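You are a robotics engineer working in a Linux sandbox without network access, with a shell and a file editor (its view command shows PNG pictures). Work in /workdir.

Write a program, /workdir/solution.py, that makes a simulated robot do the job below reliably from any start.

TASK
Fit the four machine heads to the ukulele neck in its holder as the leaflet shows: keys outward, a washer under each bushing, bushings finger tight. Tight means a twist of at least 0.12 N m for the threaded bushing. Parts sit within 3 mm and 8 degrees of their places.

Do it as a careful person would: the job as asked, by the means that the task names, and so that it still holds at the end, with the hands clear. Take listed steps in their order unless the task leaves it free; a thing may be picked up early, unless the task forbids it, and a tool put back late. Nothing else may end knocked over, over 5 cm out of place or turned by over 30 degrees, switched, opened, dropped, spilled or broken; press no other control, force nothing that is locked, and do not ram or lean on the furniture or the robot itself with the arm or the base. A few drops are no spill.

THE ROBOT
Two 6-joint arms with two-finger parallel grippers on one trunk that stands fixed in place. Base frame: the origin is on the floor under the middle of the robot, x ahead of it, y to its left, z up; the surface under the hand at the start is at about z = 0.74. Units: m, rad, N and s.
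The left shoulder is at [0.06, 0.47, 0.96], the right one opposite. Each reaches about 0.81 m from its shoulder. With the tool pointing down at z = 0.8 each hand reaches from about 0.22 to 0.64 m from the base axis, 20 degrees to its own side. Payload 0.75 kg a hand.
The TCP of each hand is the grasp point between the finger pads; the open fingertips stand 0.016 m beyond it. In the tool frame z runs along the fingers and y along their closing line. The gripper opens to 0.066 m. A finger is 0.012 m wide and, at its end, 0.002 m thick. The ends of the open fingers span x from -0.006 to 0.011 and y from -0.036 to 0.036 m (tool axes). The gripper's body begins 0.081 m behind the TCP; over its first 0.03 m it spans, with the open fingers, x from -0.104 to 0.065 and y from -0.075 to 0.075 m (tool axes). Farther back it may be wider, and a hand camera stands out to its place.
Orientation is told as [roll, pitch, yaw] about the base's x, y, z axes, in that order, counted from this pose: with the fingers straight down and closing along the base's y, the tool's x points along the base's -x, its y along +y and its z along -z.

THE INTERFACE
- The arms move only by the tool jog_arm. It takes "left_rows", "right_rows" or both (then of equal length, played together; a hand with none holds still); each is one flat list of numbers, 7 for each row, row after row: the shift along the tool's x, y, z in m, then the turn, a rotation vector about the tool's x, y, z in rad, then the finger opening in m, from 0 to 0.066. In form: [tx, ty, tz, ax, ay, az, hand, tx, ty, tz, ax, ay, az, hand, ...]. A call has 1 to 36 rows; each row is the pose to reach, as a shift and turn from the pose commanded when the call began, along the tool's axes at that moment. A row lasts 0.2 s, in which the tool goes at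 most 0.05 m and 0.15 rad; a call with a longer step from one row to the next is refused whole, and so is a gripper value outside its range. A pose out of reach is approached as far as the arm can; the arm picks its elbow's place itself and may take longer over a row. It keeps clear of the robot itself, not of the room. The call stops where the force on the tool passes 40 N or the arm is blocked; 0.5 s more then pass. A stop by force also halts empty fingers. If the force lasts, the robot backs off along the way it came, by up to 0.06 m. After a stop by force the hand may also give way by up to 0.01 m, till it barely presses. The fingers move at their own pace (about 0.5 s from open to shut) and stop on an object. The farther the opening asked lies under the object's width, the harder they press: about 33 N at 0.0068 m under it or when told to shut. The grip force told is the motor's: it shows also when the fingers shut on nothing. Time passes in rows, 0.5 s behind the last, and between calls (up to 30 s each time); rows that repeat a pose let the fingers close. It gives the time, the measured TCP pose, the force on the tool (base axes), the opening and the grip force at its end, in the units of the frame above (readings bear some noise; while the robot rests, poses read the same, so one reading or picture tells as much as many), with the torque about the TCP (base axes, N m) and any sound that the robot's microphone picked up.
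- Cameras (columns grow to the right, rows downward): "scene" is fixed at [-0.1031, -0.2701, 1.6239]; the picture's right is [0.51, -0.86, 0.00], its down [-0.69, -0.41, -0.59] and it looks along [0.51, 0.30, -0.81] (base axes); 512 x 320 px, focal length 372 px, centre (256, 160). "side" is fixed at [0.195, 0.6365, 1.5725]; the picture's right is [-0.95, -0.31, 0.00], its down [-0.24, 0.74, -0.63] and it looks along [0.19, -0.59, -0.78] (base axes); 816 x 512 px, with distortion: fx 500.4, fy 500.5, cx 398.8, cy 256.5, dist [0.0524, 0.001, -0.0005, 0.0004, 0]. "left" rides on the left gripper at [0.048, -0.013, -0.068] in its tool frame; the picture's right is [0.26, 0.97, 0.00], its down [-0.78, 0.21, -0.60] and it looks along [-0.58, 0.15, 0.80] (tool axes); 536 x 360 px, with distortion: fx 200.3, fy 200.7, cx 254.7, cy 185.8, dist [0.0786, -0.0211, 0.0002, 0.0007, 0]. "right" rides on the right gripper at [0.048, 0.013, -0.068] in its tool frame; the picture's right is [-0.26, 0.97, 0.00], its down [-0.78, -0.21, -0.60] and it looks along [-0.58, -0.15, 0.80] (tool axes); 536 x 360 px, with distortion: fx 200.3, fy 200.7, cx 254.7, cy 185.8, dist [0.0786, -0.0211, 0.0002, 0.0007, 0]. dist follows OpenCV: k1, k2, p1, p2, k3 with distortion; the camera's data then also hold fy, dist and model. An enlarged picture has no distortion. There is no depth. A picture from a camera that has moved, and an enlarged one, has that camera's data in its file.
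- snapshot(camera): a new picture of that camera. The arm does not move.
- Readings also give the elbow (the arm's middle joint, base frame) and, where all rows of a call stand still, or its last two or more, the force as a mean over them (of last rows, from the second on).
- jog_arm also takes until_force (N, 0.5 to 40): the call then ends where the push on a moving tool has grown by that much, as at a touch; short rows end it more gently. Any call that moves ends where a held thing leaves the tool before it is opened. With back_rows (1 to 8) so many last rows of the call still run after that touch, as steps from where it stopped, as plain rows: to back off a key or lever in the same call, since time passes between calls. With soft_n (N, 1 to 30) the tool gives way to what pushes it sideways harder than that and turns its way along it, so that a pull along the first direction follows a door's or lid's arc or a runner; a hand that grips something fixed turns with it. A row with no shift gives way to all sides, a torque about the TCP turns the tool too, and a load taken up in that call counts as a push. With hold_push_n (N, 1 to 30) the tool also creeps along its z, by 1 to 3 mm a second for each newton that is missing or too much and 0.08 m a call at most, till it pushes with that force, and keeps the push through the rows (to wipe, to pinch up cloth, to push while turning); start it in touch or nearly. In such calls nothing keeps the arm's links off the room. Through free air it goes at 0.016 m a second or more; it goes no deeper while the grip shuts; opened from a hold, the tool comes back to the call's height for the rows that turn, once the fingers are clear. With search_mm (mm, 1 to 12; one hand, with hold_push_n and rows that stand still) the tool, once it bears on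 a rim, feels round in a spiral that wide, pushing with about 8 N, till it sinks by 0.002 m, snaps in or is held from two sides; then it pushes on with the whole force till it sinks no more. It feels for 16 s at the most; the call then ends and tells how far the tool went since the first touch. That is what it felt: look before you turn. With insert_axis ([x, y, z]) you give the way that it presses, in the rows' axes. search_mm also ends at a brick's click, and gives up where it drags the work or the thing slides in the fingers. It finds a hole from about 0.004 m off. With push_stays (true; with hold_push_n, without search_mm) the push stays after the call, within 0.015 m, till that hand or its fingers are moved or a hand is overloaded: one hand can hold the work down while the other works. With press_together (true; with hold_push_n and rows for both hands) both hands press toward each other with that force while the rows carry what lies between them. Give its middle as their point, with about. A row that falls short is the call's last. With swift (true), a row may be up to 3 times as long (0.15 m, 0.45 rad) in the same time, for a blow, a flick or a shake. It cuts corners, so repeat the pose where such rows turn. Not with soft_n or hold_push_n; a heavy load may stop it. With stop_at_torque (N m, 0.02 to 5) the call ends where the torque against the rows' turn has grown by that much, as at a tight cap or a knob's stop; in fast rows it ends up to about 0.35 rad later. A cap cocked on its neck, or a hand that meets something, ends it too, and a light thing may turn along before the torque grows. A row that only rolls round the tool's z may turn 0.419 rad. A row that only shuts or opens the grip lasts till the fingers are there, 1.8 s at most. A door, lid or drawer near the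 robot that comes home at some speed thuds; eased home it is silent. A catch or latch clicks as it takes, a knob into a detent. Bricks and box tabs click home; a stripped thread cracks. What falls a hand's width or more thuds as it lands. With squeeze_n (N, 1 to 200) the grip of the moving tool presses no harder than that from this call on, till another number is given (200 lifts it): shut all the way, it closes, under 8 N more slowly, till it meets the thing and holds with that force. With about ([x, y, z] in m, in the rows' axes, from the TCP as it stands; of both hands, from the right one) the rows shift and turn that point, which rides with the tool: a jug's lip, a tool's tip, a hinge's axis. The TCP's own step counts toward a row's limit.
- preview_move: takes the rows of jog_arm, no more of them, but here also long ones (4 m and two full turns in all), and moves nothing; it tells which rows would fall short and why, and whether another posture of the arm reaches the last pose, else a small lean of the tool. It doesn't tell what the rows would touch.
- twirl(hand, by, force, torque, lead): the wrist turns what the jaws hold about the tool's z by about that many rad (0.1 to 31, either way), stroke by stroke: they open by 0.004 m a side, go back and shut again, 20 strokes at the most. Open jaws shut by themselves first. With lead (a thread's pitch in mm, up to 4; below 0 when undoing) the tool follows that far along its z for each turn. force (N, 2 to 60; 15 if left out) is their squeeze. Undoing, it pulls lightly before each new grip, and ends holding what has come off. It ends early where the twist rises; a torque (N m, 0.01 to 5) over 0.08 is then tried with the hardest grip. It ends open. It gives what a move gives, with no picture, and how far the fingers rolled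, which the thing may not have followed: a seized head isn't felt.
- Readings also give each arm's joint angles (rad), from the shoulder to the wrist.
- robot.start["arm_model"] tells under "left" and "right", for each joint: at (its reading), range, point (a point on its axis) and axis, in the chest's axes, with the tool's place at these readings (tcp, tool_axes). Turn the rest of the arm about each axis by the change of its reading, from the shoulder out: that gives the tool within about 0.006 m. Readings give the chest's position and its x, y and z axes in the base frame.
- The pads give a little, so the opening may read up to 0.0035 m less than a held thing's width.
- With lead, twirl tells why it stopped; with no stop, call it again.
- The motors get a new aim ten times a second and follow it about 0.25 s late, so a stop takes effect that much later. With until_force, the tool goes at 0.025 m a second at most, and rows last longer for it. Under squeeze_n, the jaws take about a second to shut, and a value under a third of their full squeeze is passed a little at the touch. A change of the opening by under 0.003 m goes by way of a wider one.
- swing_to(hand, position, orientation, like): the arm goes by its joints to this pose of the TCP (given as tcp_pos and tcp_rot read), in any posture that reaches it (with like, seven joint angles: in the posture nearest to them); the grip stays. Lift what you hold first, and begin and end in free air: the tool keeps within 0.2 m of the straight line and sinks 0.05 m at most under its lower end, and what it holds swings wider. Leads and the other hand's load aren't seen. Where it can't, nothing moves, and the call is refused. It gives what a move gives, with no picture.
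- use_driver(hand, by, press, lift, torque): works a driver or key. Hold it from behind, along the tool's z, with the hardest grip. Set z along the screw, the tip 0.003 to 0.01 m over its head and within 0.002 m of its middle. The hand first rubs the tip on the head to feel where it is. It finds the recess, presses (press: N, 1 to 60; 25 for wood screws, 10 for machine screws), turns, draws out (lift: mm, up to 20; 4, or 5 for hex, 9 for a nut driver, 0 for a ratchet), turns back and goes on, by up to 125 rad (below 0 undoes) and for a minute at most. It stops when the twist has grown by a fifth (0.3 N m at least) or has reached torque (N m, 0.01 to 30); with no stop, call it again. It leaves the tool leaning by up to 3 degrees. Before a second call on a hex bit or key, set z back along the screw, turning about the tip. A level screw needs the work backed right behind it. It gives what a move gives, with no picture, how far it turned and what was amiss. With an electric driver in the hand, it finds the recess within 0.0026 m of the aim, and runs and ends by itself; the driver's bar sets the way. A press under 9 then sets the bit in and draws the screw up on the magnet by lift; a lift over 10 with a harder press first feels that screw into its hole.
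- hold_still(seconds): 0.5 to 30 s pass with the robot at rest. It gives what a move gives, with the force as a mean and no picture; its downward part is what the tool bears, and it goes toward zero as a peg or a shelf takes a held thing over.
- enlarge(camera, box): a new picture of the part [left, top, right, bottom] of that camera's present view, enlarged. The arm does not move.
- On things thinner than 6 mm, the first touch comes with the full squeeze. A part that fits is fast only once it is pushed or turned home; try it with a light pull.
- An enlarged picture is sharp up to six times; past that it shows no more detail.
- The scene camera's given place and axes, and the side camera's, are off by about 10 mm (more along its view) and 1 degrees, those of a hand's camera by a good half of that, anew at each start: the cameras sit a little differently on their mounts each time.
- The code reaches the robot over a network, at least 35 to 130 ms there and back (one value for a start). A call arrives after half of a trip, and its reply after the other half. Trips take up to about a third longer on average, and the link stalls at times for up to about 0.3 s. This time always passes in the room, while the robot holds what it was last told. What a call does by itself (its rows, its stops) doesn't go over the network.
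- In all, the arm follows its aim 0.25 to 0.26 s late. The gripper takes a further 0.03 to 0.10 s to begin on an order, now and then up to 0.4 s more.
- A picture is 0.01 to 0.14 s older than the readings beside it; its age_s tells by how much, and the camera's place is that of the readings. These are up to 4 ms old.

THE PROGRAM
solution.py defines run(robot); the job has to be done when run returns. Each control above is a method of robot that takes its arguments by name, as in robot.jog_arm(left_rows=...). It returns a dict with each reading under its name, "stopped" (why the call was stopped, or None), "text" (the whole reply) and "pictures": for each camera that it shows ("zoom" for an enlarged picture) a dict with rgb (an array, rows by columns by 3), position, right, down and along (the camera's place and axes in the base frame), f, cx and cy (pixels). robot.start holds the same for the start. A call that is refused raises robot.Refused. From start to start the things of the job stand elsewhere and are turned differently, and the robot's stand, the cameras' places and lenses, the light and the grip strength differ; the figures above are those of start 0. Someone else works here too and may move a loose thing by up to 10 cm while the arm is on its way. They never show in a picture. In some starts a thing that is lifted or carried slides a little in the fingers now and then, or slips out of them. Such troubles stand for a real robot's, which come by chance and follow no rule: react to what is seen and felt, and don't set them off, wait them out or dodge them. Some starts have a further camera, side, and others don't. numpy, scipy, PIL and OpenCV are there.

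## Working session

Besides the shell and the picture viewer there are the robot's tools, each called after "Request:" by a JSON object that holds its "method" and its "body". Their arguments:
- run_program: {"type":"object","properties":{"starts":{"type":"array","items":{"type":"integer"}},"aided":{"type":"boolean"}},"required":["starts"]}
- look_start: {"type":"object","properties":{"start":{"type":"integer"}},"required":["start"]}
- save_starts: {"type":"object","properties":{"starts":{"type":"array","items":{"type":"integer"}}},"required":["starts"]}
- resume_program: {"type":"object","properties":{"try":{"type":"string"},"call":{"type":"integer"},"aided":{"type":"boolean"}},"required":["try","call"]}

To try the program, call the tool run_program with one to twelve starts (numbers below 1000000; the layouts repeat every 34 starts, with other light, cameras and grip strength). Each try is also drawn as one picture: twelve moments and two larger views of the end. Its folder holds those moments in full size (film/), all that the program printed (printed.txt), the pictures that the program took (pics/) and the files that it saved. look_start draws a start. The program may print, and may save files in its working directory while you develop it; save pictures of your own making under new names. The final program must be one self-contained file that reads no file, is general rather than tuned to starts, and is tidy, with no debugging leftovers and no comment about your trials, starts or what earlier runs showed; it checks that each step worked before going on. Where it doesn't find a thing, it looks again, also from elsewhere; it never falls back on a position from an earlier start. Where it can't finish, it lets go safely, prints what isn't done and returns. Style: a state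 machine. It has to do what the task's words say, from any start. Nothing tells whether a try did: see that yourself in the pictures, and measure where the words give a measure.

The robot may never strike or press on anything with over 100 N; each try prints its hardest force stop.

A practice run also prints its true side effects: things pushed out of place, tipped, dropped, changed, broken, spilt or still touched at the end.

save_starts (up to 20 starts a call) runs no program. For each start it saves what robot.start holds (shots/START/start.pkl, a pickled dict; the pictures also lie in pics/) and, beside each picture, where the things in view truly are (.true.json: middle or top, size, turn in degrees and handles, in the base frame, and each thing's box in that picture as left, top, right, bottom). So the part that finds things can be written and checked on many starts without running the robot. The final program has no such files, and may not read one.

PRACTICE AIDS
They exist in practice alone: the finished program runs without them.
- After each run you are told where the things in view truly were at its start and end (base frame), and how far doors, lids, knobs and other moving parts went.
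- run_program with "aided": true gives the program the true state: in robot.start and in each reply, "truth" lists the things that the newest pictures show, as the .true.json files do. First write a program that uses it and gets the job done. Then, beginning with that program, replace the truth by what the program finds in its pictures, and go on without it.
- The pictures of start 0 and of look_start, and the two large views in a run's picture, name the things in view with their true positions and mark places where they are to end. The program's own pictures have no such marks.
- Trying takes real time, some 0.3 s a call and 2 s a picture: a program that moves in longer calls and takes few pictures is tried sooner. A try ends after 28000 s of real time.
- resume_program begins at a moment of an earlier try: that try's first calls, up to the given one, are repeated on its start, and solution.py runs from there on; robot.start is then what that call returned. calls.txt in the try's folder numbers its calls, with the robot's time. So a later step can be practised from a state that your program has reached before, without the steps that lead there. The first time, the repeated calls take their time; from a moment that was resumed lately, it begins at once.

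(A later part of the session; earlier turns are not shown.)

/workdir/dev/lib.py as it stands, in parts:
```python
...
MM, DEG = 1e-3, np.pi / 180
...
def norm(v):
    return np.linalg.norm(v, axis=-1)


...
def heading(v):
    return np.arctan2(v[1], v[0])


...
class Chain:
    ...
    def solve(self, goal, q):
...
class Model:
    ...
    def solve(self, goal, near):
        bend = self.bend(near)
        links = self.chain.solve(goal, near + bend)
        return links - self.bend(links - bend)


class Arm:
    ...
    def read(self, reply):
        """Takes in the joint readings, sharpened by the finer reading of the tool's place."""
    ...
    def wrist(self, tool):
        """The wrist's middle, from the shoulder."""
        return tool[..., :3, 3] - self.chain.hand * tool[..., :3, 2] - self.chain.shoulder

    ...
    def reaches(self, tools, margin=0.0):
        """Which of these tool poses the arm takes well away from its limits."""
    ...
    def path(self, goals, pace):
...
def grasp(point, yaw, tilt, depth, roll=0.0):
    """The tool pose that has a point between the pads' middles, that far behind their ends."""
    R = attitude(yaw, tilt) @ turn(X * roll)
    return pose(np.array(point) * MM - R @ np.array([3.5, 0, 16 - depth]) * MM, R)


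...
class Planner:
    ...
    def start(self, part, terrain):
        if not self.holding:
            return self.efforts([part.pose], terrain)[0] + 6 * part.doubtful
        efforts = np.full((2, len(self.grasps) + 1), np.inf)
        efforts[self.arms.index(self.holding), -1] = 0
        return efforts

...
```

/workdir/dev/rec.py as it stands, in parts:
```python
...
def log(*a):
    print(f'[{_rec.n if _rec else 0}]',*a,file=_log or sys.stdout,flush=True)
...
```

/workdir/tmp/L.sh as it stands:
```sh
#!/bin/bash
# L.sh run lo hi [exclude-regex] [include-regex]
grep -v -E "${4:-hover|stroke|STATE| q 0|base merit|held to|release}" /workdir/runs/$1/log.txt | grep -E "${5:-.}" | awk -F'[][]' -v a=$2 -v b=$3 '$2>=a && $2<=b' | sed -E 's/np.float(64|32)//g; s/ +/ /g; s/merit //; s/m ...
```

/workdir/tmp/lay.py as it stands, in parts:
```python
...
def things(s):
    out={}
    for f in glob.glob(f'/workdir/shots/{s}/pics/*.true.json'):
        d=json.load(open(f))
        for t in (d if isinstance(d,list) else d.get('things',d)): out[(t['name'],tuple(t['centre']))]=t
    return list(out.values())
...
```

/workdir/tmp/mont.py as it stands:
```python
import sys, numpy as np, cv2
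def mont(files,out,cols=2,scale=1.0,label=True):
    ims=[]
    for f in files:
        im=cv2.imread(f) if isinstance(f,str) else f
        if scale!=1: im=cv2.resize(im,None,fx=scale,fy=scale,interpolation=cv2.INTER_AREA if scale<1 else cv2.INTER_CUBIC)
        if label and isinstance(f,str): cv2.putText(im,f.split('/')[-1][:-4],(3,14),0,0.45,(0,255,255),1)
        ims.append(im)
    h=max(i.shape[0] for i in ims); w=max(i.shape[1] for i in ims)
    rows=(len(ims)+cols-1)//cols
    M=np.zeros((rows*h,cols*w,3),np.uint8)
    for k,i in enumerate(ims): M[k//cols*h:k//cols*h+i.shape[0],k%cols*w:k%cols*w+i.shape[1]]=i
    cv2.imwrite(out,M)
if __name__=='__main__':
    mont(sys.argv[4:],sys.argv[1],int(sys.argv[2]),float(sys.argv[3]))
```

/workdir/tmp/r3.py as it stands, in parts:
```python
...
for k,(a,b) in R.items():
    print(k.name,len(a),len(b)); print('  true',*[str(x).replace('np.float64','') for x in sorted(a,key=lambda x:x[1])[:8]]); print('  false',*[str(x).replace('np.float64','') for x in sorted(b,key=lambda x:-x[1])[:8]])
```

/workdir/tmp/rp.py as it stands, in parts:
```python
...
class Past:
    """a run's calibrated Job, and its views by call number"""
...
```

```bash
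cd /workdir; cat > tmp/b4.py <<'E'
exec(open('/workdir/tmp/rp.py').read())
P=Past('034_start85'); a=P.J.arms[0]; print('hand',a.chain.hand,a.chain.shoulder)
for p in ((614,31,752),(618,-2,776),(600,0,752),(580,0,752),(630,60,752)):
    p=np.array(p,float); b=heading(p*MM-a.chain.shoulder); print(p)
    for t in range(25,70,5):
        T=grasp(p,b,t*DEG,4); w=a.wrist(T); s=norm(w)
        if s>0.605: continue
        q=a.chain.solve(T,np.array([.7,1.1,.7,0,.6,0]))
        print('  ',t,'span %.3f slope %.3f'%(s,np.arcsin(w[2]/s)+np.arccos(s/0.606)),q.round(3),a.reaches(T))
E
python3 tmp/b4.py; cat tmp/lay.py | head -30
```

```text
hand 0.1997288912501143 [0.06 0.47 0.96]
[614.  31. 752.]
   30 span 0.604 slope 0.034 [ 0.67  1.35  0.33 -0.    0.94 -0.  ] False
   35 span 0.589 slope 0.181 [ 0.67  1.2   0.67 -0.    0.67 -0.  ] True
   40 span 0.575 slope 0.245 [ 0.67  1.13  0.83 -0.    0.47 -0.  ] True
   45 span 0.562 slope 0.282 [ 0.67  1.1   0.96 -0.    0.3  -0.  ] False
   50 span 0.551 slope 0.302 [ 0.67  1.08  1.05 -0.    0.14 -0.  ] False
   55 span 0.542 slope 0.309 [ 0.67  1.07  1.12  0.01 -0.01 -0.01] False
   60 span 0.534 slope 0.304 [ 0.67  1.08  1.18  0.   -0.16 -0.  ] False
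   65 span 0.529 slope 0.289 [ 0.67  1.09  1.21  0.   -0.3  -0.  ] False
[618.  -2. 776.]
   40 span 0.598 slope 0.133 [ 0.7   1.25  0.52 -0.    0.68 -0.  ] False
   45 span 0.584 slope 0.213 [ 0.7   1.17  0.73 -0.    0.46 -0.  ] True
   50 span 0.573 slope 0.254 [ 0.7   1.12  0.86 -0.    0.28 -0.  ] False
   55 span 0.563 slope 0.275 [ 0.7   1.1   0.96 -0.    0.12  0.  ] False
   60 span 0.554 slope 0.280 [ 0.7   1.1   1.03  0.   -0.03 -0.  ] False
   65 span 0.548 slope 0.273 [ 0.7   1.11  1.08  0.   -0.17 -0.  ] False
[600.   0. 752.]
   35 span 0.598 slope 0.106 [ 0.72  1.27  0.51 -0.    0.75 -0.  ] False
   40 span 0.584 slope 0.195 [ 0.72  1.18  0.73 -0.    0.53 -0.  ] True
   45 span 0.571 slope 0.242 [ 0.72  1.14  0.87 -0.    0.35 -0.  ] True
   50 span 0.560 slope 0.267 [ 0.72  1.11  0.98 -0.    0.18 -0.  ] False
   55 span 0.551 slope 0.277 [ 0.72  1.1   1.05 -0.    0.03  0.  ] False
   60 span 0.543 slope 0.275 [ 0.72  1.1   1.11  0.   -0.12 -0.  ] False
   65 span 0.538 slope 0.262 [ 0.72  1.12  1.15  0.   -0.26 -0.  ] False
[580.   0. 752.]
   30 span 0.599 slope 0.119 [ 0.73  1.26  0.51 -0.    0.85 -0.  ] False
   35 span 0.583 slope 0.219 [ 0.73  1.16  0.74 -0.    0.63 -0.  ] True
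   40 span 0.569 slope 0.274 [ 0.73  1.11  0.9  -0.    0.44 -0.  ] True
   45 span 0.556 slope 0.307 [ 0.73  1.07  1.01 -0.    0.28 -0.  ] False
   50 span 0.545 slope 0.324 [ 0.73  1.06  1.1  -0.    0.12  0.  ] False
   55 span 0.536 slope 0.328 [ 0.73  1.05  1.17  0.   -0.03 -0.  ] False
   60 span 0.529 slope 0.322 [ 0.73  1.06  1.22  0.   -0.18 -0.  ] False
   65 span 0.523 slope 0.306 [ 0.73  1.07  1.25  0.   -0.32 -0.  ] False
[630.  60. 752.]
   30 span 0.600 slope 0.106 [ 0.62  1.27  0.48 -0.    0.87 -0.  ] False
   35 span 0.584 slope 0.212 [ 0.62  1.17  0.73 -0.    0.64 -0.  ] True
   40 span 0.570 slope 0.268 [ 0.62  1.11  0.88 -0.    0.45 -0.  ] True
   45 span 0.558 slope 0.302 [ 0.62  1.08  1.   -0.    0.28 -0.  ] False
   50 span 0.547 slope 0.320 [ 0.62  1.06  1.09 -0.    0.12  0.  ] False
   55 span 0.537 slope 0.325 [ 0.62  1.06  1.16  0.   -0.03 -0.01] False
   60 span 0.530 slope 0.319 [ 0.62  1.06  1.21  0.   -0.17 -0.  ] False
   65 span 0.525 slope 0.303 [ 0.62  1.08  1.24  0.   -0.31 -0.  ] False
import json,glob,numpy as np,cv2
def things(s):
    out={}
    for f in glob.glob(f'/workdir/shots/{s}/pics/*.true.json'):
        d=json.load(open(f))
        for t in (d if isinstance(d,list) else d.get('things',d)): out[(t['name'],tuple(t['centre']))]=t
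    return list(out.values())
if __name__=='__main__':
    ims=[]
    for s in range(20):
        im=np.full((400,300,3),255,np.uint8); P=lambda x,y:(int((0.5-y)*400),int((0.8-x)*400))
        im=np.full((270,380,3),255,np.uint8)
        for t in things(s):
            c=np.array(t['centre'][:2]); y=np.radians(t['yaw']); R=np.array([[np.cos(y),-np.sin(y)],[np.sin(y),np.cos(y)]])
            q=[P(*(c+R@(np.array(t['size'][:2])*k/2))) for k in ((1,1),(1,-1),(-1,-1),(-1,1))]
            col={'machine head':(255,0,0),'threaded bushing':(0,0,255)}.get(t['name'],(0,120,0))
            cv2.polylines(im,[np.array(q)],True,col,1)
            if t['tilt']>5: cv2.putText(im,str(t['tilt']),P(*c),0,.4,(0,0,0))
        for y in (0.47,-0.47): cv2.circle(im,P(0.06,y),int(0.58*400),(200,200,200),1)
        cv2.putText(im,str(s),(5,15),0,.5,(0,0,0)); cv2.rectangle(im,(0,0),(379,269),(0,0,0)); ims.append(im)
    cv2.imwrite('/workdir/tmp/lay.png',np.vstack([np.hstack(ims[i:i+4]) for i in range(0,20,4)]))
```

```bash
cd /workdir; W=190 tmp/L.sh 034_start69 380 2000 "hover|stroke| q 0|STATE|tile|candidate" | head -150
```

```text
[380] post 0.90 len 0.048 [0.11 -0.17 0.]
[383] SUNK washer left 1 0 tilt 23 [0.46 -0.09 22.84] [0.93 -2.28 16.85] BLOCKED
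[393] SUNK washer left 1 1 tilt 23 [-0.25 -0.44 22.73] [1.15 -1.94 17.24] BLOCKED
[399] SUNK washer left 1 2 tilt 23 [-0.2 -0.26 23.54] [1.03 -1.62 16.94] BLOCKED
[402] inhand washer 0.50 0.0195 [-2.65 1.46 0.45] mm [14.01 35.54 -3.16] deg
[402] SETBACK the washer has turned in the fingers
[404] inhand washer 0.55 0.0195 [-0.13 0.19 0.2] mm [1.95 -0.77 -1.] deg
[404] PLAN washer left post 1 cost 12.6 held to [484.32 47.93 788.53] lean 0
[407] inhand washer 0.78 0.0195 [5.49 -1.3 1.7] mm [1.12 -0.59 -0.58] deg
[407] base 0.27 len 2.38 [-0.27 -0.09 -0.74] mm [-0.37 0.16 -0.14] deg
[407] SETBACK the washer's place isn't seen
[409] inhand washer 0.90 0.0195 [0.03 0.29 0.1] mm [-0.64 -0.2 0.32] deg
[409] PLAN washer left post 1 cost 15.7 held to [484.32 47.93 788.53] lean 0
[412] inhand washer 0.64 0.0195 [0.36 -0.22 -0.12] mm [0.26 0.2 -0.13] deg
[412] base 0.32 len 1.99 [-0.38 0.05 -0.93] mm [-0.29 0.21 -0.09] deg
[413] post 0.73 len 0.048 [0.01 0.15 0.]
[415] SUNK washer left 1 0 tilt 60 [-0.13 -0. 22.38] [-0.4 1.1 11.6] in
[418] inhand washer 0.55 0.0195 [0.03 0.05 0.] mm [-0.78 -0.06 0.4] deg
[418] base 0.48 len 0.67 [-0.46 0.02 -0.27] mm [-0.12 0.07 -0.17] deg
[419] post 0.86 len 0.032 [0.41 -0.16 0.01]
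[425] release [0.3 -0.27 8.93]
[428] base 0.23 len 2.16 [0.08 0.47 -0.98] mm [-0.18 0.3 0.22] deg
[428] SETBACK the washer's place isn't seen
[429] PLAN washer right post 1 cost 4.8 from [328.91 -143.33 758.69] lean 0 tilt 30 to [484.32 47.93 788.53] lean 0
[434] examine washer 0.92 len 161 lean 0 [328.91 -143.33 758.69] [-1.74 -0.77 0.66] mm [0.02 0.06 -1.11] deg 
[438] gap 0.0193 [-1.25 0.83 -0.91] mm [-0.11 -0.48 0.02] deg
[440] inhand washer 0.77 0.0193 [-2.29 -0.34 1.13] mm [-1.02 -0.52 -1.26] deg
[440] PLAN washer right post 1 cost 2.8 held to [484.32 47.93 788.53] lean 0
[443] inhand washer 0.53 0.0193 [-0.73 -0.08 -0.56] mm [-0.28 0.58 -0.18] deg
[443] base 0.48 len 0.40 [1.27 0.42 -0.54] mm [-0.13 0.25 0.26] deg
[444] post 0.88 len 0.048 [-0.23 0.73 0.01]
[447] SUNK washer right 1 0 tilt 30 [-0.29 0.08 22.01] [-0.53 0.31 11.85] in
[449] inhand washer 0.43 0.0193 [-2.68 -0.15 -1.69] mm [-0.41 2.29 0.12] deg
[449] base 0.45 len 0.25 [0.68 -0.08 -0.05] mm [-0.76 0.01 0.28] deg
[450] post 0.81 len 0.046 [-0.44 -0.11 -0.01]
[456] release [0.32 -0.14 6.52]
[459] base 0.47 len 0.40 [1.34 -1.11 -0.48] mm [-0.4 0.25 0.34] deg
[460] post 0.83 len 0.048 [-0.08 0.58 -0.]
[460] fitted washer 1 0.85 [1.26 0.97 1.54] lean 0.1 yaw 1.4
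[460] PLAN washer right post None cost 5.5 from [331.77 -188.21 758.9] lean 0 tilt 0 to [322.34 -53.78 757.85] lean 0
[463] examine washer 0.82 len 159 lean 0 [331.77 -188.21 758.9] [-0.65 -0.68 -0.43] mm [0. -0.01 1.34] deg 
[469] gap 0.0199 [-1.22 0.94 -0.95] mm [-0.15 -0.25 -0.11] deg
[471] inhand washer 0.89 0.0199 [0.73 -0.21 0.66] mm [-0.3 -0.43 0.08] deg
[471] PLAN washer right post None cost 5.4 held to [322.34 -53.78 757.85] lean 0
[475] inhand washer 0.50 0.0195 [0.43 -0.05 -0.84] mm [-0.02 -1.64 -0.08] deg
[475] board 0.76 [-0.27 -0.51 -0.01] mm [0.07 -0.05 0.06] deg
[478] down [0.7 0.04 -0.36] mm [-0.21 -0.25 -0.34] deg
[480] PLAN washer left post 2 cost 1.0 from [321.72 -53.56 758.54] lean 0 tilt 15 to [529.91 102.28 788.53] lean 0
[484] examine washer 0.87 len 161 lean 0 [321.72 -53.56 758.54] [-0.46 -0.84 0.16] mm [-0.05 0.04 -1.] deg 
[487] gap 0.0199 [0.21 -0.5 0.02] mm [0.1 0.15 0.05] deg
[489] inhand washer 0.94 0.0199 [0. -0.14 0.65] mm [0.5 0.53 0.84] deg
[489] PLAN washer left post 2 cost 0.7 held to [529.91 102.28 788.53] lean 0
[492] inhand washer 0.48 0.0199 [-0.12 0.24 0.59] mm [1.48 -6.24 -0.74] deg
[492] SETBACK the washer has turned in the fingers
[494] inhand washer 0.89 0.0199 [0.31 -0.12 -0.4] mm [-1.37 5.75 0.74] deg
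[494] PLAN washer left post 2 cost 0.7 held to [529.91 102.28 788.53] lean 0
[497] inhand washer 0.47 0.0199 [0.03 0.31 0.79] mm [0.94 -6.23 -1.43] deg
[497] SETBACK the washer has turned in the fingers
[499] inhand washer 0.89 0.0199 [-0.07 -0.3 -0.73] mm [-1. 6.1 1.37] deg
[499] PLAN washer left post 2 cost 0.7 held to [529.91 102.28 788.53] lean 0
[502] inhand washer 0.50 0.0199 [-5.81 -3.22 -6.21] mm [-1.71 4.36 -0.19] deg
[502] base 0.67 len 0.36 [0.55 -0.68 0.38] mm [0.11 -0.01 -0.2] deg
[503] post 0.86 len 0.043 [0.84 0.15 0.01]
[508] SUNK washer left 2 0 tilt 10 [0.24 0.01 21.12] [0.43 -0.48 14.62] in
[512] SETBACK something holds the left hand back
[514] inhand washer 0.75 0.0197 [4.5 2.63 7.25] mm [-10.09 28.09 0.7] deg
[514] PLAN washer left post 2 cost 1.8 held to [529.91 102.28 788.53] lean 0
[517] inhand washer 0.71 0.0197 [0.02 0.33 1.29] mm [-2.66 6.8 0.64] deg
[517] SETBACK the washer has turned in the fingers
[519] inhand washer 0.90 0.0197 [-0.06 -0.27 -1.23] mm [0.14 3.17 -1.41] deg
[519] PLAN washer left post 2 cost 2.9 held to [529.91 102.28 788.53] lean 0
[522] inhand washer 0.76 0.0197 [-0.04 0.15 1.06] mm [-0.57 1.02 0.2] deg
[522] base 0.47 len 0.30 [-0.15 1.22 1.3] mm [-0.19 -0.17 0.15] deg
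[523] post 0.72 len 0.043 [-0.96 0.1 0.]
[532] SUNK washer left 2 0 tilt 31 [-0.57 0.12 22.71] [1.91 -0.9 14.85] in
[534] inhand washer 0.66 0.0197 [-0.06 0.19 0.91] mm [-0.48 0.09 0.49] deg
[534] base 0.52 len 0.31 [0.15 1.46 1.06] mm [0.09 0.16 -0.09] deg
[535] post 0.84 len 0.043 [-1. 0.15 0.01]
[535] release [-0.22 0.04 7.69]
[538] base 0.52 len 0.40 [-0.24 1.47 1.07] mm [-0.25 -0.06 0.43] deg
[539] post 0.84 len 0.043 [-0.74 -0.26 0.01]
[539] fitted washer 2 1.00 [-0.19 0.03 0.78] lean 0.3 yaw 0.7
[539] SETBACK no washer can be taken to its place
[540] SETBACK no washer can be taken to its place
[541] SETBACK no washer can be taken to its place
[542] SETBACK no washer can be taken to its place
[543] SETBACK no washer can be taken to its place
[544] SETBACK no washer can be taken to its place
[545] SETBACK no washer can be taken to its place
[546] SETBACK no washer can be taken to its place
[547] end; real 1175 cpu 166
```

```bash
cd /workdir; W=190 tmp/L.sh 034_start69 345 380 "hover|stroke| q 0|STATE|tile|candidate" | tail -22; cd runs/034_start69; ls v37[5-9]* v380* v49[2-4]* v502* v443* v449*; python3 ../../tmp/mont.py /workdir/tmp/m.png 3 1 v379_inhand.jpg v402_inhand.jpg v492_inhand.jpg v494_inhand.jpg v502_inhand.jpg v449_inhand.jpg
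```

```text
[345] inhand washer 0.48 0.0199 [-0.12 -0.11 -0.11] mm [0.87 1.61 -0.45] deg
[345] base 0.65 len 0.25 [-0.43 0.61 1.04] mm [-0.5 -0.17 -0.2] deg
[346] post 0.90 len 0.044 [0.33 -0.32 0.]
[354] SUNK washer left 0 0 tilt 22 [0.57 -0.33 23.94] [0.76 0.35 14.45] in
[357] inhand washer 0.45 0.0197 [1.15 0.04 -0.99] mm [-0.41 -0.93 0.11] deg
[357] base 0.64 len 0.23 [-0.45 0.71 0.7] mm [-0.63 0.06 -0.05] deg
[358] post 0.82 len 0.039 [-0.53 0.04 -0.01]
[363] release [-0.21 -0.34 4.44]
[366] base 0.59 len 0.25 [-0.41 0.6 1.07] mm [-0.65 -0.1 -0.13] deg
[367] post 0.89 len 0.048 [-0.19 -0.22 -0.]
[367] fitted washer 0 0.91 [-1.1 0.14 0.24] lean 0.5 yaw 0.0
[367] PLAN washer left post 1 cost 2.5 from [325.97 -98.38 758.95] lean 0 tilt 20 to [484.32 47.93 788.53] lean 0
[370] examine washer 0.88 len 163 lean 0 [325.97 -98.38 758.95] [-0.14 0.03 0.22] mm [0.03 0.02 -1.38] deg 
[374] gap 0.0197 [-0.43 0.41 0.34] mm [-0.44 0.12 -0.15] deg
[376] inhand washer 0.85 0.0197 [-0.06 0.22 0.18] mm [1.38 -0.24 -1.77] deg
[376] PLAN washer left post 1 cost 1.3 held to [484.32 47.93 788.53] lean 0
[379] inhand washer 0.55 0.0197 [-2.26 0.2 1.59] mm [0.76 2.32 -0.06] deg
[379] base 0.65 len 0.28 [-0.19 0.46 0.76] mm [-0.22 0.21 -0.23] deg
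[380] post 0.90 len 0.048 [0.11 -0.17 0.]
v376_inhand.jpg
v379_base.jpg
v379_inhand.jpg
v380_post.jpg
v443_base.jpg
v443_inhand.jpg
v449_base.jpg
v449_inhand.jpg
v492_inhand.jpg
v494_inhand.jpg
v502_base.jpg
v502_inhand.jpg
```

View /workdir/tmp/m.png

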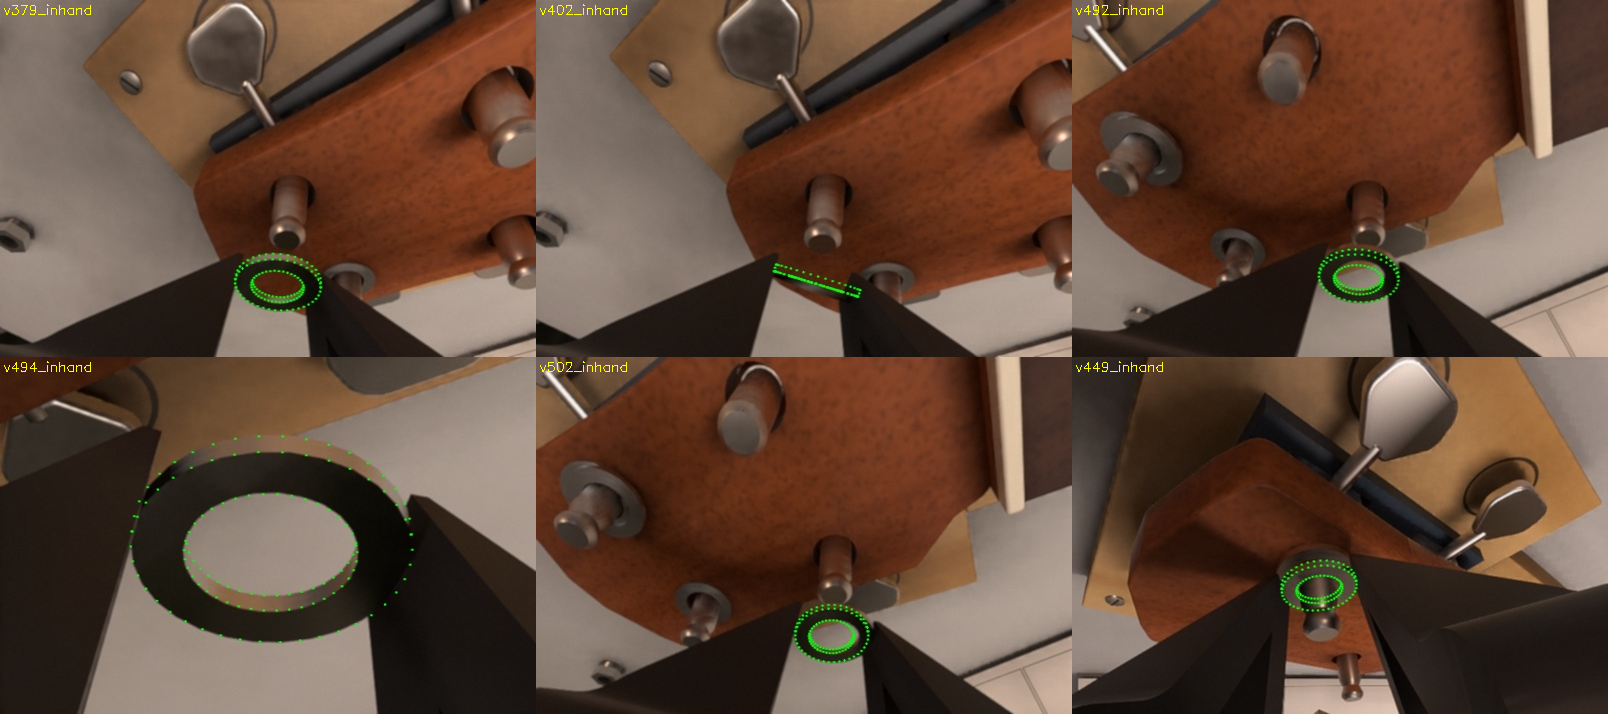

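```bash
cd /workdir; for r in runs/034_*; do echo $r; grep -E "SUNK machine" $r/log.txt | sed -E 's/SUNK machine head//; s/ +/ /g; s/\[ /[/g; s/ \]/]/g' | cut -c1-100; done | head -150
```

```text
runs/034_start69
[136] left 0 0 tilt 23 [0.45 0.17 8.94] [0.69 -0.19 3.35] BLOCKED
[143] left 0 1 tilt 23 [-0.5 0.3 8.22] [0.9 -0.29 -1.16] in
[160] right 1 0 tilt 26 [0.34 -0.22 9.74] [-0.26 -0.25 0.53] in
[205] left 2 0 tilt 11 [-0.81 0.05 7.17] [3.05 -2.83 6.62] BLOCKED
[214] left 2 1 tilt 11 [0.36 0.58 8.27] [2.53 -0.86 6.34] BLOCKED
[220] left 2 2 tilt 10 [0.56 -0.86 7.15] [1.86 -2.71 6.63] BLOCKED
[239] left 2 3 tilt 9 [0.58 0.24 6.77] [1.21 -0.61 6.34] BLOCKED
[246] left 2 4 tilt 9 [-1.07 0.13 7.55] [0.19 -0.53 1.45] in
[282] left 3 0 tilt 10 [-0.29 -0.37 7.28] [1.24 -0.23 1.67] in
runs/034_start70
[120] right 1 0 tilt 10 [0.36 -0.2 7.76] [0.66 4.82 7.32] BLOCKED
[129] right 1 1 tilt 10 [0.27 -0.02 7.98] [3.22 2.39 7.54] BLOCKED
[136] right 1 2 tilt 10 [0.07 -0.06 9.19] [0.58 0.55 6.57] BLOCKED
[144] right 1 3 tilt 11 [0.96 0.53 8.9] [1.24 0.98 5.78] BLOCKED
[153] right 1 4 tilt 11 [-0.26 0.08 9.69] [0.43 -0.01 1.18] in
[179] right 2 0 tilt 30 [-0.33 0.33 8.29] [1.71 1.33 4.71] BLOCKED
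[187] right 2 1 tilt 30 [-0.62 0.09 8.58] [2.32 2.76 5.3] BLOCKED
[203] right 2 2 tilt 30 [-0.76 -0.57 7.68] [0.92 0.57 3.94] BLOCKED
[218] right 2 3 tilt 34 [0.03 0.43 9.69] [2.42 3.23 6.59] BLOCKED
[234] right 2 4 tilt 33 [-0.56 -0.56 9.26] [0.27 -0.23 5.64] BLOCKED
[240] right 2 5 tilt 34 [0.7 -0.45 8.82] [4.55 0.63 6.74] BLOCKED
[248] right 2 6 tilt 31 [-0.33 0.93 9.37] [0.98 0.24 -1.03] in
[269] right 3 0 tilt 19 [0.51 0.1 7.38] [0.99 1.14 5.77] BLOCKED
[276] right 3 1 tilt 19 [-0.31 -0.12 8.82] [0.3 0.14 1.] in
runs/034_start71
[137] right 0 0 tilt 32 [0.46 -0.43 9.67] [1.99 1.9 5.38] BLOCKED
[150] right 0 1 tilt 32 [-0. 0.36 8.38] [0.52 0.45 2.13] in
[170] right 1 0 tilt 20 [0.25 0.34 8.58] [1.98 2.91 6.22] BLOCKED
[176] right 1 1 tilt 19 [-0.5 0.28 8.75] [1.26 1.82 5.91] BLOCKED
[181] right 1 2 tilt 20 [-0.44 -0.57 8.45] [1.54 2.05 6.06] BLOCKED
[189] right 1 3 tilt 21 [-0.03 0.88 8.68] [1.41 1.3 4.83] BLOCKED
[200] right 1 4 tilt 21 [-0.78 -0.08 8.88] [-0.04 -0.03 -0.69] in
[236] left 2 0 tilt 8 [0.16 -0.07 8.45] [0.32 -0.3 1.13] in
[260] right 3 0 tilt 30 [0.2 0.53 9.9] [0.27 0.26 0.72] in
runs/034_start72
[141] left 0 0 tilt 20 [-0.64 0.02 9.42] [1.47 -0.34 5.2] BLOCKED
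[146] left 0 1 tilt 20 [-0.22 0.42 9.68] [0.86 -0.03 5.] BLOCKED
[150] left 0 2 tilt 21 [0.08 -0.61 8.38] [1.91 -3.25 5.91] BLOCKED
[161] left 0 3 tilt 23 [0.39 0.41 9.17] [2.89 -1.89 4.27] BLOCKED
[167] left 0 4 tilt 23 [-0.61 -0.59 9.34] [0.45 -1.23 1.71] in
[281] right 1 0 tilt 20 [0.29 1.61 12.69] [0.51 3.63 4.73] BLOCKED
[287] right 1 1 tilt 21 [0.16 0.25 8.52] [0.9 2.72 4.8] BLOCKED
[291] right 1 2 tilt 20 [-0.31 -0.44 8.3] [-0.17 0.83 -0.95] in
[322] right 2 0 tilt 41 [0.19 0.49 9.41] [1.04 0.08 2.01] in
runs/034_start73
[146] right 0 0 tilt 41 [-0.51 -0.21 7.46] [-0.36 0.17 0.51] in
[285] right 1 0 tilt 28 [-0.39 -0.37 8.5] [-0.17 -0.04 0.51] in
runs/034_start76
[141] left 0 0 tilt 22 [-0.46 0.4 8.95] [1.3 -0.69 1.23] in
[158] right 1 0 tilt 30 [0.09 0.36 8.29] [1.88 2.52 4.99] BLOCKED
[161] right 1 1 tilt 30 [-0.21 -0.15 9.28] [1.12 0.41 4.07] BLOCKED
[167] right 1 2 tilt 31 [0.17 -1.19 7.97] [1.34 1.07 3.88] BLOCKED
[178] right 1 3 tilt 31 [0.2 0.19 8.73] [1.49 1.37 5.13] BLOCKED
[184] right 1 4 tilt 30 [-1.1 -0.43 9.33] [0.37 -0.07 1.41] in
[218] left 2 0 tilt 9 [0.15 0.11 8.65] [0.08 -0.55 2.95] BLOCKED
[224] left 2 1 tilt 9 [-0.34 -0.42 9.07] [0.62 -0.62 1.85] in
[270] left 3 0 tilt 9 [-0.43 -0.15 8.78] [0.09 -0.05 0.24] in
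runs/034_start78
[127] right 0 0 tilt 22 [0.53 -0.09 9.68] [0. 0.68 0.14] in
[153] right 2 0 tilt 31 [0.16 0.44 8.3] [0.76 1.06 6.09] BLOCKED
[165] right 2 1 tilt 32 [0.44 -0.4 9.46] [2.74 1.13 6.53] BLOCKED
[169] right 2 2 tilt 31 [-0.27 -0.6 8.48] [-0.24 0.13 1.51] in
[201] right 1 0 tilt 11 [-0.04 0.06 9.79] [0.99 2.88 4.24] BLOCKED
[207] right 1 1 tilt 11 [0.54 -0.01 7.04] [0.88 0.5 3.52] BLOCKED
[213] right 1 2 tilt 11 [0.19 -1.06 9.13] [2.33 2.02 6.01] BLOCKED
[222] right 1 3 tilt 10 [0.4 1.04 8.97] [-0.23 0.65 4.04] BLOCKED
[236] right 1 4 tilt 11 [-0.77 -0.45 8.06] [1.3 1.28 3.79] BLOCKED
[251] right 1 5 tilt 10 [1.22 -0.5 8.7] [1.07 0.86 0.01] in
[275] right 3 0 tilt 20 [-0.46 -0.37 9.46] [1.4 1.81 6.13] BLOCKED
[288] right 3 1 tilt 20 [-0.51 0.61 8.73] [1.37 2.37 6.35] BLOCKED
[294] right 3 2 tilt 20 [0.39 -0.65 9.15] [1.33 2.4 6.3] BLOCKED
[306] right 3 3 tilt 24 [0.1 1.07 8.59] [1.82 3.74 6.93] BLOCKED
[318] right 3 4 tilt 25 [0.03 0.31 9.36] [2.33 4.23 6.82] BLOCKED
[334] right 3 5 tilt 25 [-0.35 -0.39 7.88] [2.29 2. 6.7] BLOCKED
[347] right 3 6 tilt 26 [0.12 1.16 9.51] [3.42 2.14 7.79] BLOCKED
[351] right 3 7 tilt 25 [-0.51 -0.44 8.48] [1.1 1.55 7.35] BLOCKED
[357] right 3 8 tilt 25 [0.79 0.31 8.9] [1.36 1.8 7.5] BLOCKED
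[363] right 3 9 tilt 29 [-0.1 0.16 9.31] [1.07 2.03 6.39] BLOCKED
[368] right 3 10 tilt 29 [-0.29 -0.7 8.59] [-0.02 0. 0.61] in
runs/034_start80
[140] left 0 0 tilt 19 [0.14 -0.44 9.96] [0.72 -1.33 5.82] BLOCKED
[144] left 0 1 tilt 20 [0.35 -0.24 9.5] [2.96 -2.15 6.4] BLOCKED
[149] left 0 2 tilt 19 [0.29 -0.87 9.34] [1.58 -1.13 5.21] BLOCKED
[158] left 0 3 tilt 23 [0.14 1.07 7.71] [0.61 0.71 1.39] in
[206] left 2 0 tilt 10 [-0.18 -0.24 8.21] [1.43 -1.47 6.02] BLOCKED
[214] left 2 1 tilt 9 [-0.13 -0.27 8.82] [1.36 -0.71 5.38] BLOCKED
[218] left 2 2 tilt 10 [0.26 -1. 9.04] [1.89 -3.73 6.22] BLOCKED
[225] left 2 3 tilt 11 [-0.03 0.31 7.24] [3.31 -1.51 6.26] BLOCKED
[229] left 2 4 tilt 11 [-0.64 -0.4 9.21] [2.96 -3.34 6.09] BLOCKED
[233] left 2 5 tilt 11 [0.27 -0.17 9.28] [1.62 -1.97 5.95] BLOCKED
[242] left 2 6 tilt 13 [-0.05 0.88 9.89] [0.72 -1.04 5.04] BLOCKED
[248] left 2 7 tilt 13 [-0.63 -0.25 7.11] [3.1 -2.88 5.89] BLOCKED
[256] left 2 8 tilt 13 [0.73 0.21 9.71] [3.89 -1.57 5.99] BLOCKED
[264] left 2 9 tilt 14 [-0.07 -0.13 8.72] [0.47 -0.86 4.89] BLOCKED
[271] left 2 10 tilt 15 [0.75 -0.89 9.8] [1.08 -1.62 4.96] BLOCKED
[279] left 2 11 tilt 15 [-0.43 0.87 9.04] [3.54 -1.68 5.78] BLOCKED
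[291] left 2 0 tilt 17 [0.44 -0.39 8.98] [-0.09 -0.43 -0.22] in
[312] right 1 0 tilt 40 [-0.39 0.22 9.7] [0. 0.17 3.3] BLOCKED
[328] right 1 1 tilt 40 [0.27 -0.31 9.12] [0.48 0.77 4.06] BLOCKED
[332] right 1 2 tilt 40 [0.46 -0.94 9.81] [-0.21 -0.14 2.4] in
runs/034_start83
[168] right 0 0 tilt 40 [-0.27 -0.14 7.56] [-0.13 0.01 0.07] in
[188] right 1 0 tilt 31 [0.45 0.19 9.88] [2.87 1.95 5.44] BLOCKED
[192] right 1 1 tilt 30 [0.28 -0.05 8.49] [0.21 0.37 0.28] in
[417] left 2 0 tilt 9 [0.18 0.19 7.23] [0.14 -0.08 -1.14] in
[440] right 3 0 tilt 40 [-0.22 -0.15 8.7] [1.54 3.13 5.26] BLOCKED
[443] right 3 1 tilt 39 [0.02 0.41 9.58] [0.62 0.57 4.19] BLOCKED
[450] right 3 2 tilt 39 [0.28 -0.58 9.29] [1.78 1.43 4.33] BLOCKED
[461] right 3 3 tilt 39 [0.85 0.01 8.46] [1.73 1.24 3.27] BLOCKED
[469] right 3 4 tilt 39 [-1.01 0.08 9.29] [1.36 1.59 3.41] BLOCKED
[477] right 3 5 tilt 40 [0.55 -0.27 8.98] [1.83 1.6 2.33] in
runs/034_start84
[125] right 2 0 tilt 32 [-0.17 -0.11 7.61] [1.61 1.77 6.1] BLOCKED
[129] right 2 1 tilt 32 [0.09 -0.09 9.44] [1.15 1.85 5.62] BLOCKED
[135] right 2 2 tilt 32 [-0.25 -0.6 8.72] [0.6 0.69 0.66] in
[158] right 0 0 tilt 22 [-0.1 -0.59 9.27] [0.16 -0.16 2.95] BLOCKED
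[165] right 0 1 tilt 21 [-0.5 -0.32 7.3] [0.79 0.73 4.47] BLOCKED
[168] right 0 2 tilt 21 [0.37 -0.64 9.88] [1.39 0.01 5.01] BLOCKED
[176] right 0 3 tilt 20 [0.16 0.89 7.9] [0.52 0.32 0.39] in
[204] right 3 0 tilt 20 [-0.31 -0.12 9.2] [-0.03 -0.08 0.33] in
[223] right 1 0 tilt 41 [0.08 -0.33 8.5] [-0.04 0.36 -0.59] in
runs/034_start85
runs/034_start87
[186] right 0 0 tilt 40 [-0.06 -0.08 8.99] [-0.33 0.11 2.99] BLOCKED
[191] right 0 1 tilt 41 [0.35 -0.1 8.88] [0.84 1.37 5.02] BLOCKED
[196] right 0 2 tilt 40 [-0.36 -0.81 8.27] [-0.1 -0.31 2.16] in
[215] right 1 0 tilt 30 [-0.02 -0.25 7.37] [0.97 1.29 3.95] BLOCKED
[225] right 1 1 tilt 30 [0.01 0.4 8.96] [1.56 2.03 4.34] BLOCKED
[242] right 1 2 tilt 30 [-0.61 0.7 7.28] [-0.14 0.67 -0.43] in
[287] left 2 0 tilt 40 [-0.04 0.62 9.21] [2.54 -1.39 6.36] BLOCKED
[293] left 2 1 tilt 40 [-0.58 0.04 7.99] [2.26 -2.86 6.46] BLOCKED
[299] left 2 2 tilt 40 [-0.28 -1.08 8.72] [1.6 -1.14 6.13] BLOCKED
[306] left 2 3 tilt 41 [0.19 0.77 8.96] [1.45 -0.73 6.27] BLOCKED
[313] left 2 4 tilt 41 [-0.35 0.1 9.47] [0.59 -0.22 0.72] in
```

```bash
cd /workdir; cat > tmp/sunk.py <<'E'
import re,glob,sys,numpy as np
rows=[]
for f in sorted(sum((glob.glob(f'/workdir/runs/{p}_*/log.txt') for p in sys.argv[1:]),[])):
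    for l in open(f):
        m=re.search(r'SUNK (\D+) (left|right) (\d) (\d+) tilt (\d+) \[(.*?)\] \[(.*?)\] (\w+)',l)
        if m:
            b,a=(np.array(m[k].split(),float) for k in (6,7)); s=-1 if m[2]=='left' else 1
            u=np.array([1,s])/2**.5; v=np.array([-s,1])/2**.5
            rows.append((m[1],b[:2]@u,b[:2]@v*s,b[2],a[:2]@u,a[:2]@v*s,a[2],m[8]=='in',int(m[4]),int(m[5])))
for kind in ('machine head','washer','bushing'):
    R=np.array([r[1:] for r in rows if r[0]==kind],float)
    if not len(R): continue
    print(kind,len(R),'in %.2f'%R[:,6].mean(),'first %.2f'%R[R[:,7]==0,6].mean(),'drift when in u %.2f+-%.2f v %.2f+-%.2f sunk %.1f+-%.1f'%tuple(f((R[:,3+k]-R[:,k])[R[:,6]>0]) for k in range(3) for f in (np.mean,np.std)))
    for name,k,edges in (('u',0,(-2,-.6,-.3,0,.3,.6,2)),('v',1,(-2,-.6,-.3,0,.3,.6,2))):
        print('  ',name,[(lo,int(m.sum()),round(R[m,6].mean(),2)) for lo,hi in zip(edges,edges[1:]) for m in [(R[:,k]>=lo)&(R[:,k]<hi)] if m.any()])
E
python3 tmp/sunk.py 034 | sed 's/np.float64//g'
```

```text
machine head 123 in 0.31 first 0.38 drift when in u 0.60+-0.58 v -0.07+-0.58 sunk -8.0+-1.1
   u [(-2, 20, (0.45)), (-0.6, 18, (0.44)), (-0.3, 22, (0.27)), (0, 30, (0.27)), (0.3, 20, (0.3)), (0.6, 13, (0.08))]
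   v [(-2, 13, (0.23)), (-0.6, 19, (0.21)), (-0.3, 25, (0.36)), (0, 36, (0.33)), (0.3, 17, (0.35)), (0.6, 13, (0.31))]
washer 33 in 0.79 first 0.81 drift when in u 0.44+-1.16 v -0.14+-0.53 sunk -9.4+-1.6
   u [(-2, 2, (0.5)), (-0.6, 5, (1.0)), (-0.3, 15, (0.8)), (0, 5, (0.6)), (0.3, 5, (0.8)), (0.6, 1, (1.0))]
   v [(-2, 2, (0.5)), (-0.6, 5, (0.6)), (-0.3, 12, (0.92)), (0, 6, (0.83)), (0.3, 7, (0.71)), (0.6, 1, (1.0))]
bushing 35 in 0.57 first 0.60 drift when in u -0.05+-0.56 v 0.09+-0.38 sunk -9.6+-1.4
   u [(-2, 1, (1.0)), (-0.6, 4, (0.5)), (-0.3, 10, (0.7)), (0, 13, (0.54)), (0.3, 6, (0.5)), (0.6, 1, (0.0))]
   v [(-2, 2, (0.5)), (-0.6, 11, (0.73)), (-0.3, 6, (0.67)), (0, 12, (0.5)), (0.3, 3, (0.0)), (0.6, 1, (1.0))]
```

```bash
cd /workdir; cat > tmp/fp.py <<'E'
import re,glob,sys,numpy as np
sys.path.insert(0,'/workdir/tmp'); from lay import things
rows=[]
for f in sorted(sum((glob.glob(f'/workdir/runs/{p}_*/log.txt') for p in sys.argv[1:]),[])):
    s=int(re.search(r'start(\d+)',f)[1]); T=things(s%34)
    prev=''
    for l in open(f):
        if 'STOCK' in l: break
        m=re.search(r'\[(\d+)\] examine (\D+) merit (\S+) len (\d+) lean (\d+) \[(.*?)\]',l)
        if m and m[2] in ('machine head','washer','bushing'):
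            p=np.array(m[6].split(),float)
            d=min((np.linalg.norm(np.array(t['centre'][:2])*1000-p[:2]) for t in T if m[2] in t['name'] and 'board' not in t['name']),default=999)
            c=re.search(r'merit (\S+)',prev)
            rows.append((m[2],int(m[5]),d<25,float(m[3]),float(c[1]) if c else 0,int(m[4]),s,int(m[1]),p.round().astype(int).tolist()))
        prev=l
for kind in ('machine head','washer','bushing'):
    for up in (True,False):
        for true in (True,False):
            R=[r for r in rows if r[0]==kind and (r[1]<5)==up and r[2]==true]
            print(kind,'up' if up else 'lying','true' if true else 'FALSE',len(R),' '.join('%.2f'%r[3] for r in sorted(R,key=lambda r:r[3])))
print([r for r in rows if not r[2] and r[3]>0.46])
print([r for r in rows if r[2] and r[3]<0.5])
E
python3 tmp/fp.py 034
```

```text
machine head up true 52 0.02 0.48 0.49 0.52 0.52 0.54 0.55 0.55 0.55 0.56 0.56 0.56 0.57 0.57 0.58 0.58 0.59 0.59 0.59 0.59 0.59 0.60 0.60 0.60 0.60 0.61 0.61 0.62 0.62 0.62 0.63 0.63 0.63 0.63 0.63 0.64 0.64 0.65 0.65 0.66 0.66 0.66 0.66 0.66 0.66 0.68 0.68 0.68 0.69 0.69 0.70 0.72
machine head up FALSE 9 0.20 0.20 0.22 0.24 0.27 0.28 0.34 0.65 0.66
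machine head lying true 0 
machine head lying FALSE 78 0.11 0.17 0.18 0.19 0.19 0.19 0.20 0.20 0.21 0.22 0.22 0.22 0.22 0.22 0.23 0.23 0.23 0.23 0.23 0.23 0.24 0.24 0.24 0.24 0.25 0.25 0.25 0.25 0.26 0.26 0.26 0.26 0.26 0.26 0.27 0.28 0.28 0.28 0.28 0.28 0.29 0.29 0.29 0.29 0.29 0.29 0.29 0.29 0.30 0.30 0.30 0.30 0.30 0.30 0.31 0.32 0.32 0.32 0.32 0.32 0.32 0.33 0.33 0.34 0.34 0.34 0.35 0.35 0.36 0.36 0.36 0.36 0.37 0.37 0.40 0.41 0.42 0.48
washer up true 52 0.75 0.75 0.76 0.76 0.76 0.76 0.76 0.77 0.77 0.78 0.78 0.78 0.78 0.79 0.79 0.79 0.79 0.80 0.80 0.80 0.80 0.80 0.80 0.80 0.80 0.80 0.80 0.81 0.81 0.81 0.82 0.82 0.82 0.83 0.85 0.85 0.86 0.86 0.87 0.88 0.88 0.90 0.91 0.91 0.94 0.95 0.95 0.97 1.00 1.00 1.00 1.00
washer up FALSE 0 
washer lying true 0 
washer lying FALSE 0 
bushing up true 48 0.61 0.66 0.67 0.68 0.68 0.68 0.68 0.68 0.69 0.70 0.70 0.70 0.70 0.72 0.72 0.73 0.73 0.73 0.74 0.74 0.74 0.75 0.75 0.76 0.76 0.76 0.76 0.76 0.77 0.77 0.78 0.79 0.80 0.81 0.81 0.81 0.81 0.82 0.82 0.83 0.85 0.85 0.85 0.86 0.86 0.86 0.90 0.90
bushing up FALSE 4 0.19 0.21 0.22 0.24
bushing lying true 4 0.45 0.50 0.52 0.69
bushing lying FALSE 164 0.10 0.11 0.14 0.15 0.16 0.16 0.17 0.17 0.17 0.18 0.18 0.18 0.18 0.18 0.18 0.19 0.19 0.19 0.19 0.19 0.19 0.20 0.20 0.20 0.20 0.20 0.20 0.21 0.21 0.21 0.21 0.21 0.21 0.21 0.21 0.22 0.22 0.22 0.22 0.22 0.22 0.22 0.22 0.23 0.23 0.23 0.23 0.23 0.23 0.23 0.23 0.23 0.23 0.23 0.24 0.24 0.24 0.24 0.24 0.24 0.24 0.24 0.24 0.24 0.25 0.25 0.25 0.25 0.25 0.25 0.26 0.26 0.26 0.26 0.26 0.26 0.26 0.26 0.27 0.27 0.27 0.27 0.27 0.28 0.28 0.28 0.28 0.28 0.28 0.29 0.29 0.29 0.29 0.29 0.29 0.29 0.29 0.29 0.29 0.30 0.30 0.30 0.30 0.30 0.31 0.31 0.31 0.31 0.32 0.32 0.32 0.32 0.32 0.32 0.32 0.32 0.32 0.33 0.33 0.34 0.34 0.34 0.34 0.35 0.35 0.35 0.35 0.35 0.35 0.35 0.35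 0.36 0.36 0.36 0.36 0.36 0.37 0.37 0.38 0.38 0.38 0.38 0.38 0.39 0.39 0.40 0.40 0.40 0.40 0.42 0.42 0.42 0.43 0.43 0.43 0.44 0.44 0.45 0.45 0.45 0.46 0.46 0.47 0.47
[('bushing', 90, np.False_, 0.47, 0.47, 179, 73, 90, [413, 184, 776]), ('machine head', 0, np.False_, 0.65, 0.46, 412, 80, 49, [529, 16, 765]), ('machine head', 0, np.False_, 0.66, 0.52, 330, 83, 236, [522, -158, 764]), ('bushing', 69, np.False_, 0.47, 0.36, 179, 83, 284, [679, -300, 748]), ('machine head', 90, np.False_, 0.48, 0.5, 394, 87, 100, [351, 384, 781])]
[('machine head', 0, np.True_, 0.49, 0.49, 409, 76, 48, [441, -34, 766]), ('machine head', 0, np.True_, 0.48, 0.53, 424, 80, 91, [451, -102, 765]), ('bushing', 180, np.True_, 0.45, 0.43, 206, 83, 58, [422, -217, 746]), ('machine head', 0, np.True_, 0.02, 0, 381, 83, 198, [462, -170, 765])]
```

```bash
cd /workdir; for r in runs/034_* runs/033_*; do awk -v r=${r#runs/} '/STATE PICK/{p=1} /STATE (CHOOSE|RECOVER)/{p=0} p&&/examine/&&(!/lean 0 /||/merit 0\.[0-4]/){print r,$0}' $r/log.txt | sed -E 's/ +/ /g; s/\[ /[/g' | cut -c1-120; done | head -50
```

```text
034_start70 [105] examine machine head merit 0.49 len 383 lean 0 [372.14 -238.35 764. ] [-0.63 -1.6 -0.59] mm [-0.03 0. 
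034_start71 [1085] examine bushing merit 0.85 len 162 lean 90 [390.12 -132.07 749.27] [0.59 0.64 0.46] mm [-0.05 -0.09 0
034_start72 [173] examine machine head merit 0.02 len 406 lean 0 [467.46 -87. 766.11] [1.1 0.15 0.02] mm [0.01 -0.01 1.0
034_start72 [255] examine machine head merit 0.48 len 403 lean 0 [549.45 -129.37 765.85] [0.4 0.22 -0.08] mm [0.07 0.04 
034_start73 [152] examine machine head merit 0.01 len 301 lean 0 [537.5 -95.88 764.33] [-1.66 1.77 0.04] mm [-0. -0. 0.4
034_start73 [264] examine machine head merit 0.07 len 411 lean 0 [260. -56.92 763.95] [-0.25 0.42 -0.1 ] mm [-0.01 0.01 
034_start73 [315] examine machine head merit 0.06 len 411 lean 0 [270. 83.08 763.95] [-0.49 -0.91 -0.03] mm [0.02 0.01 3
034_start73 [501] examine machine head merit 0.08 len 358 lean 90 [253.42 -299.72 753.64] [-1.87 0.01 -0.46] mm [-0. -1.
034_start73 [505] examine machine head merit 0.00 len 382 lean 90 [559.91 -360.25 753.54] [-0.09 0.01 0.25] mm [-0. -0.3
034_start73 [705] examine machine head merit 0.12 len 369 lean 0 [505.02 -6.12 797.26] [-2.58 -0.03 -0.03] mm [0. 0. 2.6
034_start73 [711] examine machine head merit 0.05 len 277 lean 90 [654.41 -346.83 753.64] [2.82 -0. -0.03] mm [-0. -4.24
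034_start73 [882] examine machine head merit 0.12 len 354 lean 90 [546.45 -362.02 753.73] [3.03 -0.03 -1.3 ] mm [0.01 -2
034_start76 [190] examine machine head merit 0.49 len 369 lean 0 [492.71 -128.92 766.31] [0.86 -1.25 0.03] mm [-0.13 -0.
034_start80 [339] examine machine head merit 0.40 len 314 lean 0 [614.34 10.36 764.77] [-4.27 4.25 0.92] mm [-0.08 0.03 
034_start80 [341] examine machine head merit 0.46 len 146 lean 0 [616.82 4.65 765.68] [0.3 0.73 0.18] mm [-0.01 0.01 -0.
034_start80 [428] examine machine head merit 0.34 len 169 lean 0 [614.67 10.07 764.52] [1.95 1.47 -0.02] mm [-0.02 0.05 
034_start80 [516] examine machine head merit 0.37 len 251 lean 0 [615.33 10. 764.98] [-3.88 -1.33 0.2 ] mm [-0. 0.05 -2.
034_start80 [521] examine machine head merit 0.47 len 161 lean 0 [619.69 10.63 765.16] [-0.07 0.27 0.41] mm [-0.01 0.03 
034_start80 [527] examine machine head merit 0.22 len 139 lean 0 [619.43 9.83 765.56] [0.66 2.1 -0.2 ] mm [-0. -0. -2.96
034_start80 [618] examine machine head merit 0.28 len 214 lean 0 [615.11 9.94 765.01] [-2.86 2.16 -0.06] mm [0.04 -0.01 
034_start80 [710] examine machine head merit 0.21 len 209 lean 0 [615.16 9.94 764.61] [-2.49 1.57 0.11] mm [0.04 -0.03 -
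034_start80 [796] examine machine head merit 0.29 len 214 lean 0 [614.74 10.07 764.69] [3.64 1.35 0.23] mm [-0.05 0.06 -
034_start83 [198] examine machine head merit 0.02 len 381 lean 0 [461.92 -169.95 764.65] [0.13 -0.76 -0.01] mm [0.07 0.0
034_start83 [397] examine machine head merit 0.47 len 397 lean 0 [260. 5.5 764.16] [-0.49 0.24 -0.54] mm [0.01 -0.12 1.9
034_start83 [1336] examine bushing merit 0.01 len 170 lean 90 [331.83 374.85 771.65] [-0.61 -0. -0.36] mm [-0. -0.77 -0.
034_start83 [1340] examine bushing merit 0.03 len 172 lean 90 [337.67 246.77 771.61] [-0.07 -0.04 -1.5 ] mm [0. -3.29 -0
034_start83 [1345] examine bushing merit 0.04 len 171 lean 90 [531.77 -400.32 747.62] [0.62 -0.02 -0.2 ] mm [0. -1.59 -0
034_start83 [1349] examine bushing merit 0.55 len 228 lean 180 [426.01 -219.15 746.03] [-1.16 -0.26 0.38] mm [-0. 0.01 0
034_start83 [1371] examine bushing merit 0.67 len 184 lean 180 [260. -4.5 745.91] [-1.34 -0.72 1.1 ] mm [-0.01 -0.02 0.2
034_start83 [1388] examine bushing merit 0.70 len 176 lean 90 [330. 75.5 747.67] [-0. 0.1 0.49] mm [-0.02 0.56 0. ] deg 
034_start84 [693] examine bushing merit 0.02 len 165 lean 0 [516.35 -327.04 747.52] [0.13 0.55 -0.02] mm [0. -0. -1.38] 
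```

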